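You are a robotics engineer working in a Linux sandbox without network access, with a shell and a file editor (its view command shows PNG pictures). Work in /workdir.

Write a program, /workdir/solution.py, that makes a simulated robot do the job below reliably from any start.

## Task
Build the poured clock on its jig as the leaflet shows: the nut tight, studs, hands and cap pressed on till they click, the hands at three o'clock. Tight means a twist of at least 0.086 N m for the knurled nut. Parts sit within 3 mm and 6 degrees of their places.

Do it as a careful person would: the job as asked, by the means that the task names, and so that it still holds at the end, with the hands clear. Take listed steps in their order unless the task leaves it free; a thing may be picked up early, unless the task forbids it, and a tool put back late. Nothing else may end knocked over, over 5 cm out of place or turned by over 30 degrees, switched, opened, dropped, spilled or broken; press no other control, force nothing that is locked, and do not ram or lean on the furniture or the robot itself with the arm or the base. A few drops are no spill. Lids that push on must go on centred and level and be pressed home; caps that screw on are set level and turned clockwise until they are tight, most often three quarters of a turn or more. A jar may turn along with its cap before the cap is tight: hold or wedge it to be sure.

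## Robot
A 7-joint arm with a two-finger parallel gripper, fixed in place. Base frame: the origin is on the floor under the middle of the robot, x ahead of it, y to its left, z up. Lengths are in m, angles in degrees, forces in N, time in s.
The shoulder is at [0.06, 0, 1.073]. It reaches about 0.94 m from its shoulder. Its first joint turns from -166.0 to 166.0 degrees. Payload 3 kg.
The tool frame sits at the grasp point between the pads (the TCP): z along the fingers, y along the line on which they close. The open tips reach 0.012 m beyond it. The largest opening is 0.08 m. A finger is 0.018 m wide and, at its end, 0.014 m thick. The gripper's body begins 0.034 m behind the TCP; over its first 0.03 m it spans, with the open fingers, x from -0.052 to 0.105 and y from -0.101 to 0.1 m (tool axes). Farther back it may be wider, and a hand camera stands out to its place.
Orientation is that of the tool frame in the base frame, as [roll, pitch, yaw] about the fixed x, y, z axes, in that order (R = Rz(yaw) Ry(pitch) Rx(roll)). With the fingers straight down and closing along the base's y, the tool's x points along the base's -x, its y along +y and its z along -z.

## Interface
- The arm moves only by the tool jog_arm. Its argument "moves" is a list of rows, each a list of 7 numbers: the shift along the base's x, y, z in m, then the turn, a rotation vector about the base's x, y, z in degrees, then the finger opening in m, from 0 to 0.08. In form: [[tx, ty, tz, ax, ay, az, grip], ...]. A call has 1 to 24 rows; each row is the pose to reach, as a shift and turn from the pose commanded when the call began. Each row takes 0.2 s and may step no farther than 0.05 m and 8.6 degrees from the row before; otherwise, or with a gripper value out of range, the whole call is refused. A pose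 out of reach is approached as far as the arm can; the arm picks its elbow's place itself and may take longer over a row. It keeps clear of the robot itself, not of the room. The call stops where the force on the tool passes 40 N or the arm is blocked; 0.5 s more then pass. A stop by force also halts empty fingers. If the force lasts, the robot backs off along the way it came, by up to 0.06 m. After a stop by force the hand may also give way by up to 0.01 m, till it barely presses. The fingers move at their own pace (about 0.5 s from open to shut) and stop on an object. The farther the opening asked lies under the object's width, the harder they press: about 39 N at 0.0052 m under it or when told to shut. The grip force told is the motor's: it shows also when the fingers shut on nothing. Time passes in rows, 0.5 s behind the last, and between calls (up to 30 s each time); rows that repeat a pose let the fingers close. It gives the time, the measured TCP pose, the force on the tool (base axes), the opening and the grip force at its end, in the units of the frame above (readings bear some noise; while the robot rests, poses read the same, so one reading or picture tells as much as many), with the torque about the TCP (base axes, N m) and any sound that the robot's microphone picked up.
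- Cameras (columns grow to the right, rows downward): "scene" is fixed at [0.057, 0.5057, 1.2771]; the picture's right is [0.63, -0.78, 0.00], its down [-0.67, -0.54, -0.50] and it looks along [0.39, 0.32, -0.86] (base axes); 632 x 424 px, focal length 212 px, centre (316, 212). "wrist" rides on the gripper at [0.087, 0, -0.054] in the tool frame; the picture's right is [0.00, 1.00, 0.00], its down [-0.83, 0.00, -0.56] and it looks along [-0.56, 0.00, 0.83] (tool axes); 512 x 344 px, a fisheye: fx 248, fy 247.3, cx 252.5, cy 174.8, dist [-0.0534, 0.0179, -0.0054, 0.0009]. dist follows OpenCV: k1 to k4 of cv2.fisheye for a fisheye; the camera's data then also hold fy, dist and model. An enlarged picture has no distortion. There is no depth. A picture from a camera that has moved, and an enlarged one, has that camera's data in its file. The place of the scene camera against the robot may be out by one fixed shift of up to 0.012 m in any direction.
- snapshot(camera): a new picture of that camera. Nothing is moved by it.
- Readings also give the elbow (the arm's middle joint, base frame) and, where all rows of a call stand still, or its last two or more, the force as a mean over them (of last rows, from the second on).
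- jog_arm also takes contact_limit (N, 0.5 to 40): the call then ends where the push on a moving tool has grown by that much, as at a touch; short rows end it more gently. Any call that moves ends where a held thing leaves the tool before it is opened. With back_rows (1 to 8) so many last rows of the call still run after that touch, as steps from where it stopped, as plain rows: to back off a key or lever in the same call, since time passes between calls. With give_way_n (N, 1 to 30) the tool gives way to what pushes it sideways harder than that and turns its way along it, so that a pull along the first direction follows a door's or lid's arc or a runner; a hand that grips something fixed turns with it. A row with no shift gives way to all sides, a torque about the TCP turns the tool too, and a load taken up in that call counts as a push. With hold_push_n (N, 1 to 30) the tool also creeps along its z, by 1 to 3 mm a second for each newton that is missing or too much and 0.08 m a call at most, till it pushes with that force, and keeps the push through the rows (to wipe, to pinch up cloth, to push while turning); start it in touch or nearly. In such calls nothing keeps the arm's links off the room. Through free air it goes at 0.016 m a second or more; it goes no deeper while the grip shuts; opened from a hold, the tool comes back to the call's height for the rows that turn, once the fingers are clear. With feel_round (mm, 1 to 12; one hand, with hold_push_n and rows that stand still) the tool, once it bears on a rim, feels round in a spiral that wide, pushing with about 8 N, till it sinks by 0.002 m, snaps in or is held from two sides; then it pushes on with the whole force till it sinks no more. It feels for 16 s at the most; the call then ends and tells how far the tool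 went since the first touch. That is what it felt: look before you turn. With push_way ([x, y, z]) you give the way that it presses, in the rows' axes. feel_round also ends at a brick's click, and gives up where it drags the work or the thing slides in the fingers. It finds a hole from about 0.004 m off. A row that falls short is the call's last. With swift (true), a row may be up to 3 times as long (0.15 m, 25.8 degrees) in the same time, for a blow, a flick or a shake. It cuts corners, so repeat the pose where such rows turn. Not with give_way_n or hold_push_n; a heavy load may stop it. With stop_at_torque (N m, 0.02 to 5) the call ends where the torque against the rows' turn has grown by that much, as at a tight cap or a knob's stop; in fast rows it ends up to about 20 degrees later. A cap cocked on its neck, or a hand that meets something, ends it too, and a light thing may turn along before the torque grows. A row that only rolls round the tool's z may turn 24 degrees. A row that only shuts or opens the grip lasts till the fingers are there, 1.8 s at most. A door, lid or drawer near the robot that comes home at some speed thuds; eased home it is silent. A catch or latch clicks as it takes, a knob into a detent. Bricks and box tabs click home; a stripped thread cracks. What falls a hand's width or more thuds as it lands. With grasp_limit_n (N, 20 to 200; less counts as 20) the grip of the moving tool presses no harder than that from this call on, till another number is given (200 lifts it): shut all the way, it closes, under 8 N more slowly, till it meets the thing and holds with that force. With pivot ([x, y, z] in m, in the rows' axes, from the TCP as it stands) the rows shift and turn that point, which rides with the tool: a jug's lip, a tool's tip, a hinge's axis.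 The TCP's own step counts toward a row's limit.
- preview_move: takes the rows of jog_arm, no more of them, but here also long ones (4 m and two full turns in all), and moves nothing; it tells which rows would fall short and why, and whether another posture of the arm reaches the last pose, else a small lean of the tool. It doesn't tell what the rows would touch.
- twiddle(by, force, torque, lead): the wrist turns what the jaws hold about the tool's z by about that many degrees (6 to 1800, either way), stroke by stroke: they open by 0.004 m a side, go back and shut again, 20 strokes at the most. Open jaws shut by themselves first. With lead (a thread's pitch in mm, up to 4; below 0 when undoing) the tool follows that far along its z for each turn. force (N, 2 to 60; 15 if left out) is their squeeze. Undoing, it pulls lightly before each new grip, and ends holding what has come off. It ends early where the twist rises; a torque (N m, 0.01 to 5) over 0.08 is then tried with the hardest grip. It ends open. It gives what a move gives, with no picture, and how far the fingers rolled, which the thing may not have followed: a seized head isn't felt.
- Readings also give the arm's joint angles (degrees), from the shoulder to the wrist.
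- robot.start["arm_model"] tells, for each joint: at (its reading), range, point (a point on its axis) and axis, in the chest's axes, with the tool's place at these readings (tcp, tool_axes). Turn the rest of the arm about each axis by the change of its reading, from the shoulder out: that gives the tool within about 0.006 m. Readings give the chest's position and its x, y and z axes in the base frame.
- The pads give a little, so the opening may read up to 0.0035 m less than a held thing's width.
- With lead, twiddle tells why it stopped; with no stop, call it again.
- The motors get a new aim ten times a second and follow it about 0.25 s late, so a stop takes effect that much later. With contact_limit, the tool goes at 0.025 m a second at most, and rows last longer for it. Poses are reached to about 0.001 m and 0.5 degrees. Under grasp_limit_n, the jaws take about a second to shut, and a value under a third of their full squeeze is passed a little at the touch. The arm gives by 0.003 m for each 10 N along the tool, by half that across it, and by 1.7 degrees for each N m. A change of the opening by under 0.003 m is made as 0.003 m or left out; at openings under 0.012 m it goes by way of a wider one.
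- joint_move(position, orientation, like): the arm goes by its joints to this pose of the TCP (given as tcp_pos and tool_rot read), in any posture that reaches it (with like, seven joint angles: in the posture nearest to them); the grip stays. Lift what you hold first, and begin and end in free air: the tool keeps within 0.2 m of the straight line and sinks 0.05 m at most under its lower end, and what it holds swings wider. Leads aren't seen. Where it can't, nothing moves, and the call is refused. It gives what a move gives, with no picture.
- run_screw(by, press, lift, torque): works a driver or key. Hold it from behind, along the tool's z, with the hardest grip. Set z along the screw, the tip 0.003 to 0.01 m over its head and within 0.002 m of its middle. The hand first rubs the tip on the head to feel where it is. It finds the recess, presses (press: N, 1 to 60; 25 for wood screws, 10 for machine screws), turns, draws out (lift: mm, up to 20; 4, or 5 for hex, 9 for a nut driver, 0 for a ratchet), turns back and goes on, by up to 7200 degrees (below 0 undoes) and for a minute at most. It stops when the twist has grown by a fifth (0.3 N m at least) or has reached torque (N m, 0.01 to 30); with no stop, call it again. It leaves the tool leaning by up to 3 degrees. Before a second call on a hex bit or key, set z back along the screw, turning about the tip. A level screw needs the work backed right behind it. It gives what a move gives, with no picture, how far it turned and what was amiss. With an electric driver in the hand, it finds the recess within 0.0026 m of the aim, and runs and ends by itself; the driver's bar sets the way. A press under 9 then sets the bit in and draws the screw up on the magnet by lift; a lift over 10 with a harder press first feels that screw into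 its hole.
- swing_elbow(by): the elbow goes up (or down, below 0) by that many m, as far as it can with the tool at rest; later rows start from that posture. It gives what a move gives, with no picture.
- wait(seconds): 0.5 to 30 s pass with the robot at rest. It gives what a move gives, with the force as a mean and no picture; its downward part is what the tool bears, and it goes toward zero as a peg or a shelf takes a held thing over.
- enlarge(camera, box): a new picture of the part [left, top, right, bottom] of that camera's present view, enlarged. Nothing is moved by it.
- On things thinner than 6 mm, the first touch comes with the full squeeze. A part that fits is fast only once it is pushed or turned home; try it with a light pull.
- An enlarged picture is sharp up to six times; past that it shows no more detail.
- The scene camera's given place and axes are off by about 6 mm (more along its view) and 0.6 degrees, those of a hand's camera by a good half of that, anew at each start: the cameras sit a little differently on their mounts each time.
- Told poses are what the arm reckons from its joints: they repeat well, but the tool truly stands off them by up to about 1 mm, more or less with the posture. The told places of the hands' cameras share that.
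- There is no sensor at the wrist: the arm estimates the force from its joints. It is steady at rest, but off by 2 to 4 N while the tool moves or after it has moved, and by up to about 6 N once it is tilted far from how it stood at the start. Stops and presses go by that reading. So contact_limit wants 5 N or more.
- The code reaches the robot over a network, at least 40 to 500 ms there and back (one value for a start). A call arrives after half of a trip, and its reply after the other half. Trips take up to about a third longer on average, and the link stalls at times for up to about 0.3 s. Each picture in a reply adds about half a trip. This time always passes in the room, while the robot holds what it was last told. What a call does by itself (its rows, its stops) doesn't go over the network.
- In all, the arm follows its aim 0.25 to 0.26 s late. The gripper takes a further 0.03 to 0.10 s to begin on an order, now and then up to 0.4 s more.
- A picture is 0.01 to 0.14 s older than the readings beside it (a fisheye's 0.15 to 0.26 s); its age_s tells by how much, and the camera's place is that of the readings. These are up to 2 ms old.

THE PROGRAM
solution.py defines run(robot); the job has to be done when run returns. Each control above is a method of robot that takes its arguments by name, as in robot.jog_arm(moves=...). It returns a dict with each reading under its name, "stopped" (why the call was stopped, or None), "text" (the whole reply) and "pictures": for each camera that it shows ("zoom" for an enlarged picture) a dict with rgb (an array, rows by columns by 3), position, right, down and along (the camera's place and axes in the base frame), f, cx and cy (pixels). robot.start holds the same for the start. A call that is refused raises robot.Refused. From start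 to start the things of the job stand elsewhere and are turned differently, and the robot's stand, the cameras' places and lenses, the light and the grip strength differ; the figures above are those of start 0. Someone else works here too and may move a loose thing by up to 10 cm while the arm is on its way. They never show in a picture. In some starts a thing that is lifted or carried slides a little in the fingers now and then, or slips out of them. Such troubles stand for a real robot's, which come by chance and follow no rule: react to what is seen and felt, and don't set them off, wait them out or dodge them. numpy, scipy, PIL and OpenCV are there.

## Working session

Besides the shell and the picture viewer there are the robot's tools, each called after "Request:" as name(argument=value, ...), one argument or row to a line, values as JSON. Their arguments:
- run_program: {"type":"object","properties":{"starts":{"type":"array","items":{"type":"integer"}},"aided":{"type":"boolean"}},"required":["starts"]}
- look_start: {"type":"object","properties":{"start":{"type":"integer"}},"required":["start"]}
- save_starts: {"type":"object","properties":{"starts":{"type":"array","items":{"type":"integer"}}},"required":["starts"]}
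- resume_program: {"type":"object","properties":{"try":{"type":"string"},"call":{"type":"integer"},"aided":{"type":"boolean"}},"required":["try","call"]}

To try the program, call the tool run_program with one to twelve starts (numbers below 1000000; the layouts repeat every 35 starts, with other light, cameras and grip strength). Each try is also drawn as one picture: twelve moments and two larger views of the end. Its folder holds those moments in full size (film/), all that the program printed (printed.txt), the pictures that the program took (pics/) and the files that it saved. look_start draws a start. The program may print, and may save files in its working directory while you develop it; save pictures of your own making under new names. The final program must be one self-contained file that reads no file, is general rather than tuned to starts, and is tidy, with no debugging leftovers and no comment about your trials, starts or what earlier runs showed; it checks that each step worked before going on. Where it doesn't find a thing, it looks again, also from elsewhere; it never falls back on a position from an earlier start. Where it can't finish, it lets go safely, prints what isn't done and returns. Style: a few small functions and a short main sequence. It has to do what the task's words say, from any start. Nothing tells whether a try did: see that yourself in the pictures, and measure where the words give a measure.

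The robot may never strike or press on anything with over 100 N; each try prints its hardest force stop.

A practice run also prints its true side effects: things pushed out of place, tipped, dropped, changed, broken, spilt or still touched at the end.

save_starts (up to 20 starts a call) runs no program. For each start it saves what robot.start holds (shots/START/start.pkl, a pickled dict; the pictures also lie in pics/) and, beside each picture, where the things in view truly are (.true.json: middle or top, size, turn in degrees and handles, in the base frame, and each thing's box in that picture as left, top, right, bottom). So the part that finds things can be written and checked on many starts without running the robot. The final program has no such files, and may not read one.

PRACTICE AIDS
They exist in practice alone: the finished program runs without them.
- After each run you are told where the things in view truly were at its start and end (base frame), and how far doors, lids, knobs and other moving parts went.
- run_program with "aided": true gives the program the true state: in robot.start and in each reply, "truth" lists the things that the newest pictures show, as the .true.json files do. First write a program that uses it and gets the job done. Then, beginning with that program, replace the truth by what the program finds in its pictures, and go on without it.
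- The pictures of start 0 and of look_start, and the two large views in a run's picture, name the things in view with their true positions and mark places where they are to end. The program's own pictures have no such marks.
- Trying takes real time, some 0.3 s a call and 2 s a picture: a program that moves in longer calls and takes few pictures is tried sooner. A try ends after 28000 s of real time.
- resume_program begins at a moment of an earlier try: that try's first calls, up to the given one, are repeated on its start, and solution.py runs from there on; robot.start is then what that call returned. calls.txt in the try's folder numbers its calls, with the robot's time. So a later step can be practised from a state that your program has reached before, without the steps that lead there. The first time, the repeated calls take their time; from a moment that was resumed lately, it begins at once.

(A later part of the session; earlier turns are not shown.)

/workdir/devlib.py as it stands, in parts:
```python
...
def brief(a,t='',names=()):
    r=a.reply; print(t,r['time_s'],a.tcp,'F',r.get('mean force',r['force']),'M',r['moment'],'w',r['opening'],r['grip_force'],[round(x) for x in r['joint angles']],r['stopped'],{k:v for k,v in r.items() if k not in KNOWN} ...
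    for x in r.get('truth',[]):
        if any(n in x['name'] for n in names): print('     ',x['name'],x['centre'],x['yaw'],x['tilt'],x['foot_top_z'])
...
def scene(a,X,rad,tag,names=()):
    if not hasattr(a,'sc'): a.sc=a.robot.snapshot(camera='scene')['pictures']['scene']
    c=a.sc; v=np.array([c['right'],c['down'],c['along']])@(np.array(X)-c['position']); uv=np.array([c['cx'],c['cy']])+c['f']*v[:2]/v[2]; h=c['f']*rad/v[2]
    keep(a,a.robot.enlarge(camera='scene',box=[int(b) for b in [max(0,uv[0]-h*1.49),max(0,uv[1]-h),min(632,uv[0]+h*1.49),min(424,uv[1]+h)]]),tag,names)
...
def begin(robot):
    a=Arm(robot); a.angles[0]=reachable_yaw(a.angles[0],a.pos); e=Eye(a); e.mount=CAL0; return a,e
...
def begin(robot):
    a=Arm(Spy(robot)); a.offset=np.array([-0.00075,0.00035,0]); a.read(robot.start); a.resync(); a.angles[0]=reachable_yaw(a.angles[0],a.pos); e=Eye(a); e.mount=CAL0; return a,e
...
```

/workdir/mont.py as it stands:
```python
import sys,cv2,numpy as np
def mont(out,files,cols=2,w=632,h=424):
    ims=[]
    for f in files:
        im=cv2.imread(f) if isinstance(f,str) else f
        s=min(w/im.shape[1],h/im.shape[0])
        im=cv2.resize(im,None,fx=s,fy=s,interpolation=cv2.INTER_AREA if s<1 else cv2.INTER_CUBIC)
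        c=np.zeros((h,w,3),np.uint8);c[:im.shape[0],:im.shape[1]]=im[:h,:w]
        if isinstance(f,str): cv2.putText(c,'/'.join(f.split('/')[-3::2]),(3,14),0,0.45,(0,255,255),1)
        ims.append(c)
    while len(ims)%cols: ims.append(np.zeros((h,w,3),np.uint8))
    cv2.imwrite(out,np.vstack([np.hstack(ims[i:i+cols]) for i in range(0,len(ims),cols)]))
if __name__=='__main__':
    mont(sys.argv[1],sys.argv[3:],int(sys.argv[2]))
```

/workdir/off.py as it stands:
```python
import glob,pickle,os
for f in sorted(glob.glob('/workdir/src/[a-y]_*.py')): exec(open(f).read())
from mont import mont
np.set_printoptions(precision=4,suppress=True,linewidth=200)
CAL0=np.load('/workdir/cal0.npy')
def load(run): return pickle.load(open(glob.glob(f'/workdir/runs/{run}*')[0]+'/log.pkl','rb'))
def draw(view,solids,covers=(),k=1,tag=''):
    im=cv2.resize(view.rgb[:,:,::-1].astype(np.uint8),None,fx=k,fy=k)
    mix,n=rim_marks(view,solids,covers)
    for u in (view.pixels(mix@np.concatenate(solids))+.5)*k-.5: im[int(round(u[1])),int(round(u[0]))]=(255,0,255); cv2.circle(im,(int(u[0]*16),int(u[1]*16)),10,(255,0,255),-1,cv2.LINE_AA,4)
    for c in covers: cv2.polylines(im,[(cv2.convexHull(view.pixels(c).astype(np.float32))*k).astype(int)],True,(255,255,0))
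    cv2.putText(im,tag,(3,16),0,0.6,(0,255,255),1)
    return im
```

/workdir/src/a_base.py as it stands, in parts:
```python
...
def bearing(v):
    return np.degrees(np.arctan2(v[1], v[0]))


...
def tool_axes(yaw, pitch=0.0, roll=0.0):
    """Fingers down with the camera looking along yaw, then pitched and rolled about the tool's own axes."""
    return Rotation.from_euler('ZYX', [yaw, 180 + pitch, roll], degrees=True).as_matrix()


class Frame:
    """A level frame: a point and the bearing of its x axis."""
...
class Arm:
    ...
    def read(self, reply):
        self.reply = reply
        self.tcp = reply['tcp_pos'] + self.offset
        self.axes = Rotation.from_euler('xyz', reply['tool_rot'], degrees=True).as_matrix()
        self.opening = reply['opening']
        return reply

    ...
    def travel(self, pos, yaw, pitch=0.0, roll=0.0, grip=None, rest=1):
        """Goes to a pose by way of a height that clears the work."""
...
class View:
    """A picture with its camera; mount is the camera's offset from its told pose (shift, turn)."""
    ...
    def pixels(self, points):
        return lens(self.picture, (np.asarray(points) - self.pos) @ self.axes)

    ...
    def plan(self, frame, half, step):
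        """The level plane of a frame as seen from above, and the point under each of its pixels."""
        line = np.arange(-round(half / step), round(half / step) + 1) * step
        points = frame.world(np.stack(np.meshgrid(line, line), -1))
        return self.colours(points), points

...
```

View /workdir/pics/m.png

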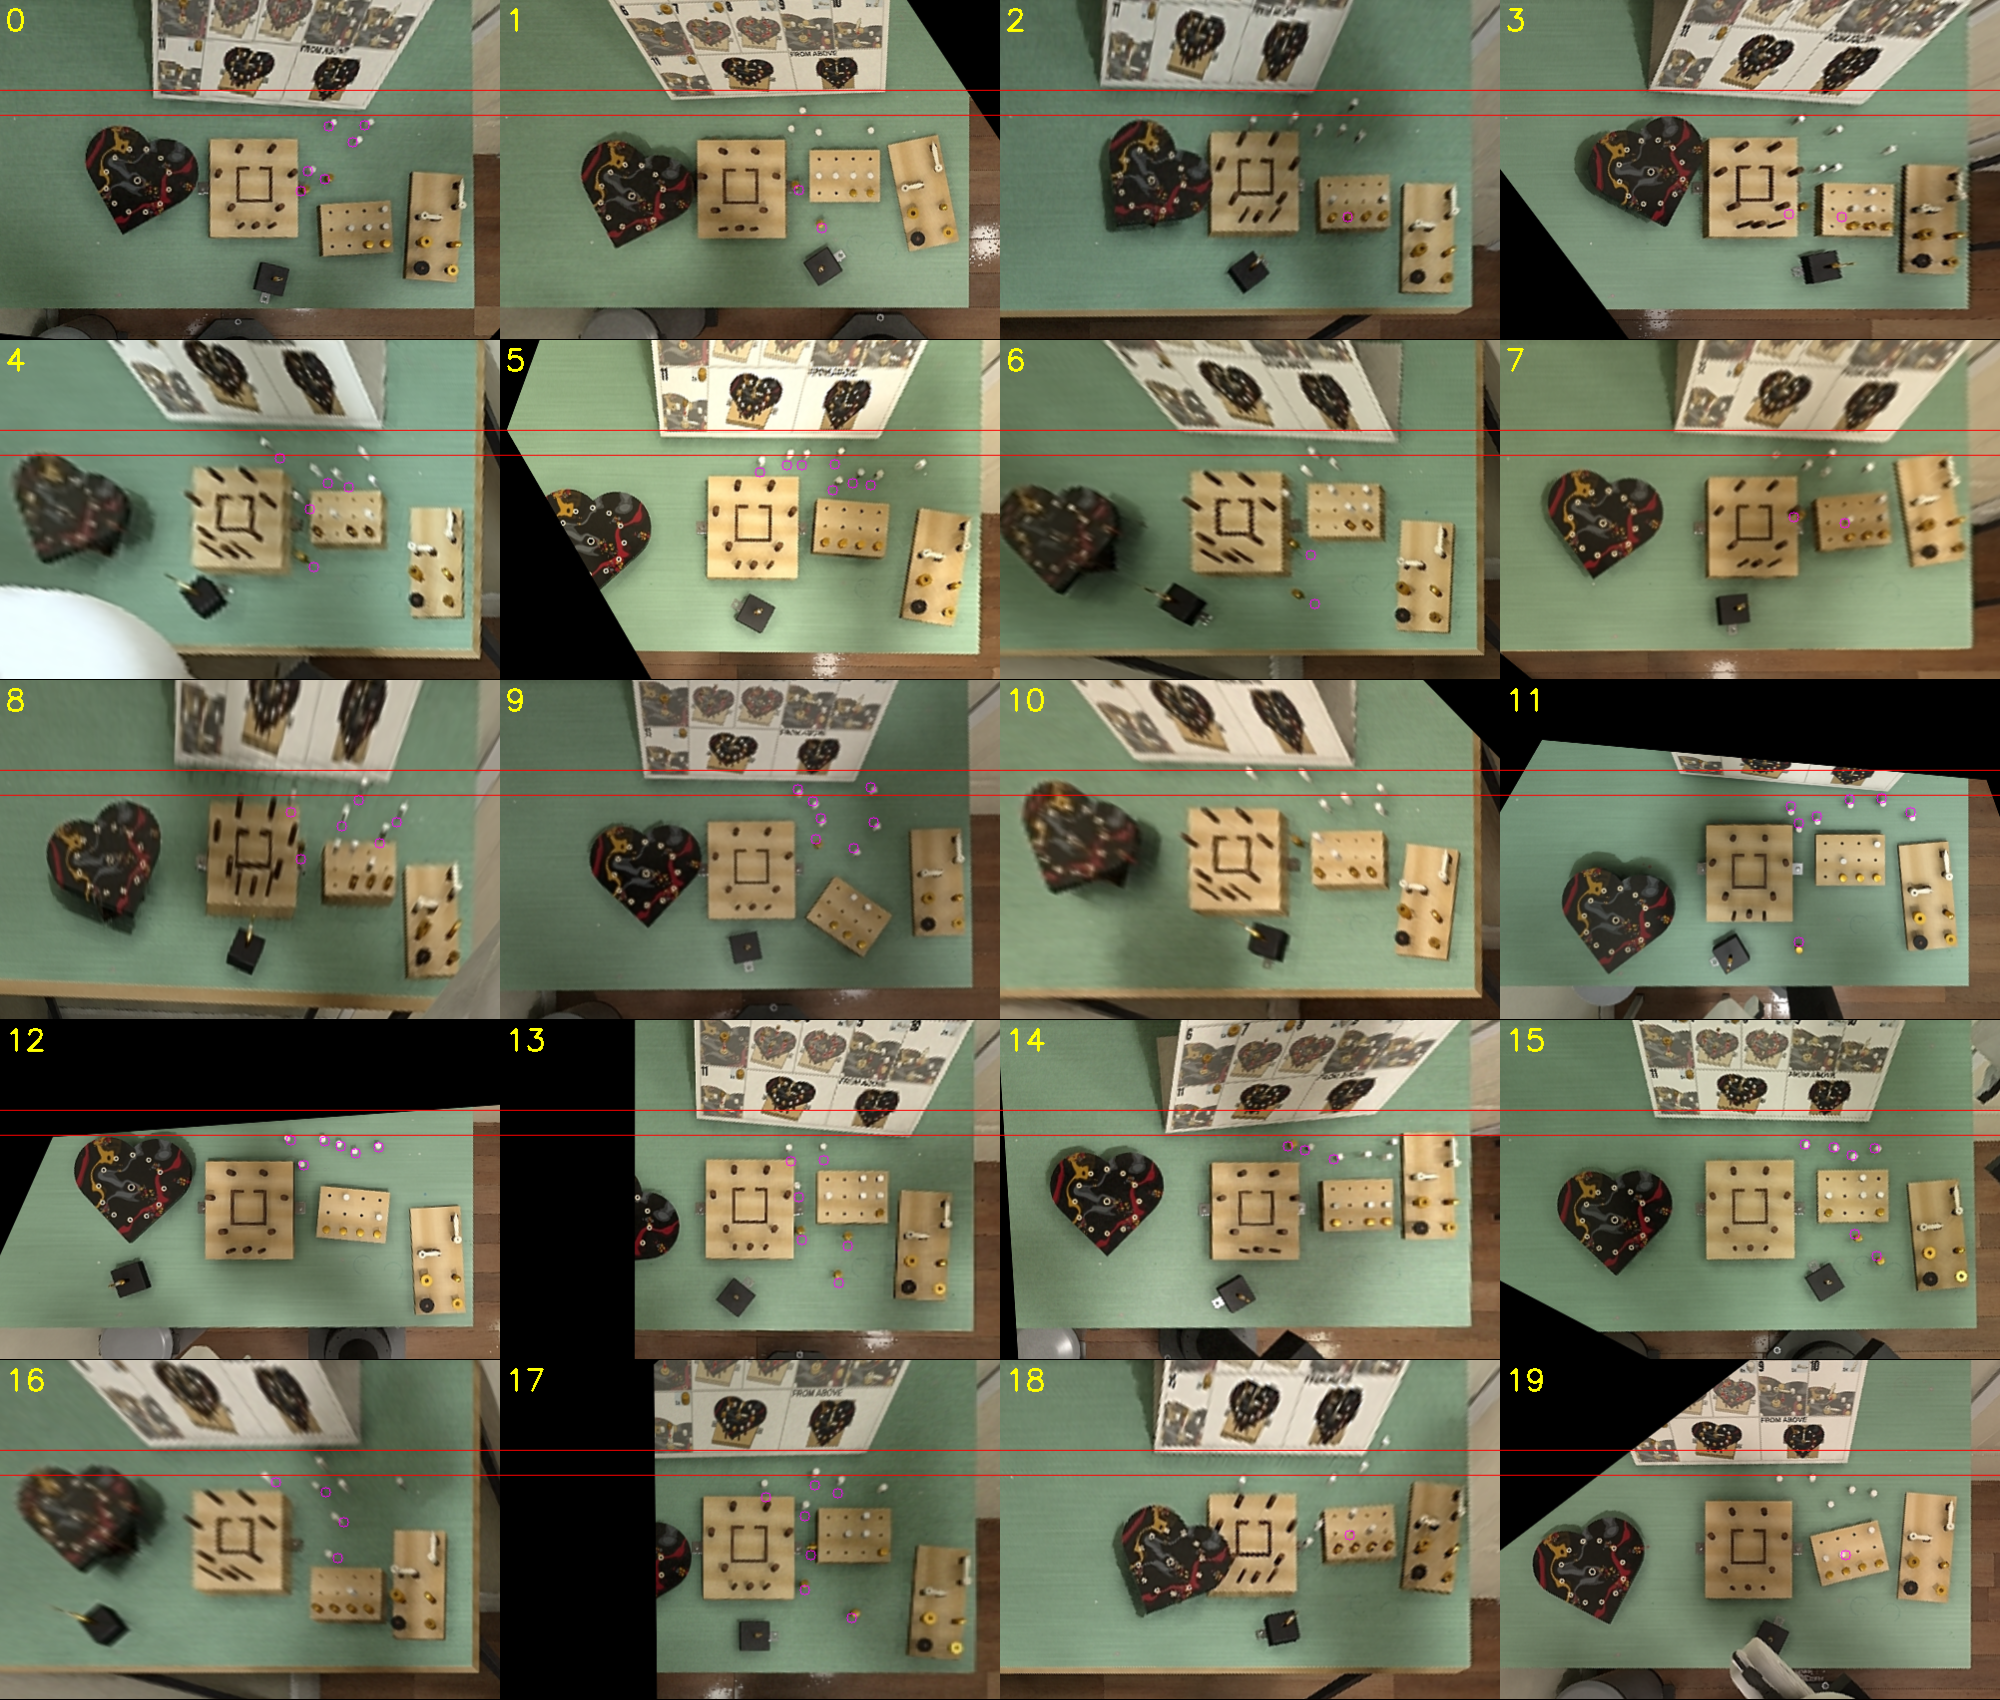

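```bash
cd /workdir
cat > x12.py <<'EOF'
def run(robot):
    a,e=begin(robot); P=np.array([0.33,0.50,0.93]); C=robot.start['pictures']['scene']['position']
    d=(C-P)/np.linalg.norm(C-P); el=np.degrees(np.arcsin(d[2])); yaw=bearing(d)%360-90
    r=max((el,-el),key=lambda r: tool_axes(yaw,0,r)[:,1]@d)
    a.travel(P,yaw,0,r,grip=0.02,rest=2); brief(a); scene(a,P-0.06*a.axes[:,2],0.13,'profile')
    r=-(90-el)*np.sign(r)
    A=tool_axes(yaw-90,0,0); p=max((el,-el),key=lambda p: abs(tool_axes(yaw-90,p,0)[:,0]@d))
    a.travel(P,yaw-90,p,0,rest=2); brief(a); scene(a,P-0.06*a.axes[:,2],0.13,'front')
EOF
cat src/a_base.py src/b_fit.py devlib.py x12.py > solution.py
```

```text
(no output)
```

Request:
run_program(
  starts=[0],
  aided=true,
)

```text
start 0: the program ran to its end; ended at 10 s after 6 calls; force stops 0; side effects: none; picture: runs/024_start0/film.png
truly, at the start (base frame, m): clock movement middle [0.196, 0.361, 0.769], turned 120.0 degrees; heart clock face middle [0.145, 0.674, 0.776], turned -61.0 degrees; rubber washer middle [0.422, 0.179, 0.758], turned 131.0 degrees; brass washer middle [0.461, 0.133, 0.758], turned 131.0 degrees; gold hour stud middle [0.373, 0.443, 0.752], turned -68.0 degrees; gold hour stud middle [0.424, 0.426, 0.748], turned -3.0 degrees; gold hour stud middle [0.381, 0.284, 0.755], turned 138.0 degrees; gold hour stud middle [0.406, 0.261, 0.755], turned 138.0 degrees; white hour stud middle [0.411, 0.461, 0.748], turned 143.0 degrees; white hour stud middle [0.379, 0.33, 0.755], turned 138.0 degrees; white hour stud middle [0.403, 0.308, 0.755], turned 138.0 degrees; white hour stud middle [0.428, 0.286, 0.755], turned 138.0 degrees; white hour stud middle [0.516, 0.438, 0.748], turned -48.0 degrees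; white hour stud middle [0.505, 0.496, 0.748], turned -2.0 degrees; white hour stud middle [0.557, 0.446, 0.748], turned 76.0 degrees; white hour stud middle [0.45, 0.311, 0.755], turned 138.0 degrees
truly, at the end (base frame, m): clock movement middle [0.196, 0.361, 0.769], turned 120.0 degrees; heart clock face middle [0.145, 0.674, 0.776], turned -61.0 degrees; rubber washer middle [0.422, 0.179, 0.758], turned 131.0 degrees; brass washer middle [0.461, 0.133, 0.758], turned 131.0 degrees; gold hour stud middle [0.373, 0.443, 0.752], turned -68.0 degrees; gold hour stud middle [0.424, 0.426, 0.748], turned -3.0 degrees; gold hour stud middle [0.381, 0.284, 0.755], turned 138.0 degrees; gold hour stud middle [0.406, 0.261, 0.755], turned 138.0 degrees; white hour stud middle [0.411, 0.461, 0.748], turned 143.0 degrees; white hour stud middle [0.379, 0.33, 0.755], turned 138.0 degrees; white hour stud middle [0.403, 0.308, 0.755], turned 138.0 degrees; white hour stud middle [0.428, 0.286, 0.755], turned 138.0 degrees; white hour stud middle [0.516, 0.438, 0.748], turned -48.0 degrees; white hour stud middle [0.505, 0.496, 0.748], turned -2.0 degrees; white hour stud middle [0.45, 0.311, 0.755], turned 138.0 degrees; knurled nut middle [0.46, 0.211, 0.761], turned 131.0 degrees
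 4.2 [0.3298 0.5    0.9299] F [-1.46, 0.69, 0.95] M [-0.14, -0.05, -0.18] w 0.0203 0.0 [36, 34, 15, 97, 31, 86, -50] None {}
 9.4 [0.3306 0.5002 0.93  ] F [-1.83, 0.69, 0.04] M [-0.2, -0.03, 0.0] w 0.0203 0.1 [47, 33, 3, 96, 36, 90, 37] None {}
```

```bash
cd /workdir && cat > c4.py <<'EOF'
exec(open('off.py').read())
L=load('024'); ims=[]
for c,(i,j) in zip(L,((0,2),(1,2))):
    v=View(c); k=2; im=cv2.resize(v.rgb[:,:,::-1].astype(np.uint8),None,fx=k,fy=k,interpolation=cv2.INTER_CUBIC)
    def px(a,b):
        p=np.zeros(3); p[i]=a; p[j]=b; return tuple((v.pixels(c['tp']+c['tR']@p)*k).astype(int).tolist())
    for a in np.arange(-0.1,0.121,0.02): cv2.line(im,px(a,0.02),px(a,-0.16),(0,0,255) if abs(a)<1e-6 else (0,255,255),1)
    for b in np.arange(-0.16,0.021,0.02): cv2.line(im,px(-0.1,b),px(0.12,b),(0,0,255) if abs(b)<1e-6 else (0,255,255),1)
    ims.append(im); print(im.shape)
cv2.imwrite('pics/m.png',np.vstack(ims))
EOF
python c4.py
```

```text
(848, 1264, 3)
(848, 1264, 3)
```

View /workdir/pics/m.png

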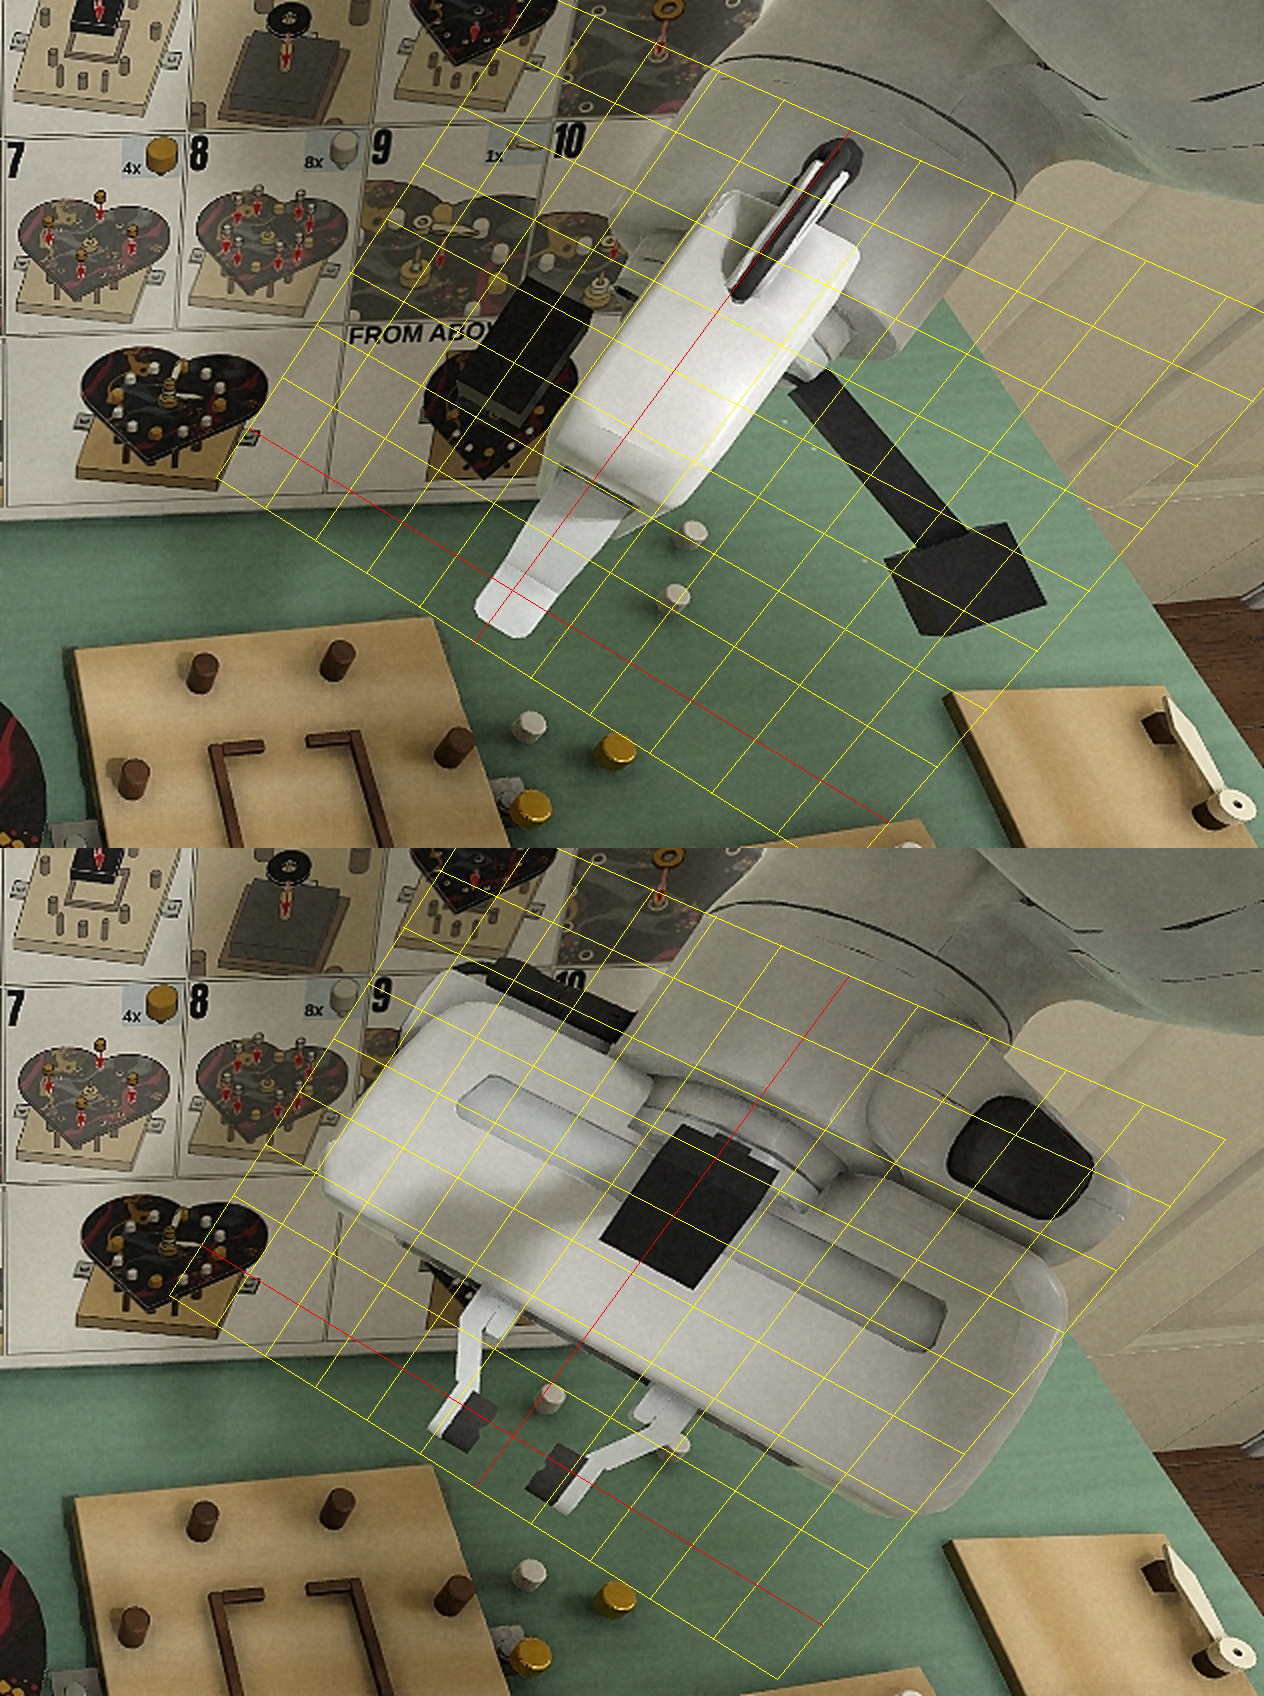

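```bash
cd /workdir
cat > c5.py <<'EOF'
exec(open('off.py').read())
L=load('021'); ims=[]
def grid(v,F,half,step):
    im,P=v.plan(F,half,step); im=im[::-1,:,::-1].astype(np.uint8).copy(); n=len(im)//2; k=int(round(0.005/step))
    im[n%k::k,::3]=(0,0,255); im[::3,n%k::k]=(0,0,255); im[n,:]=(255,0,0); im[:,n]=(255,0,0); return im
a=grid(View(L[0],CAL0),Frame(np.array([0.4933,0.2477,0.761]),-49),0.06,0.0001)[450:750,500:]
b=grid(View(L[1],CAL0),Frame(np.array([0.5579,0.2114,0.761]),41),0.06,0.0001)[450:750,500:]
c=load('022')[3]; c=grid(View(c,CAL0),Frame(np.array([0.5211,0.1334,0.746]),41),0.015,0.00005)
d=cv2.resize(L[14]['rgb'][150:350,160:360,::-1],(600,600),interpolation=cv2.INTER_CUBIC)
e=cv2.resize(L[7]['rgb'][120:420,100:400,::-1],(600,600),interpolation=cv2.INTER_CUBIC)
f=cv2.resize(L[10]['rgb'][0:300,0:300,::-1],(600,600),interpolation=cv2.INTER_CUBIC)
cv2.imwrite('pics/m.png',np.vstack([np.hstack([np.vstack([a,b]),c[:600,:600]]),np.hstack([d,np.zeros((600,101,3),np.uint8),f])]))
EOF
python c5.py
```

```text
(no output)
```

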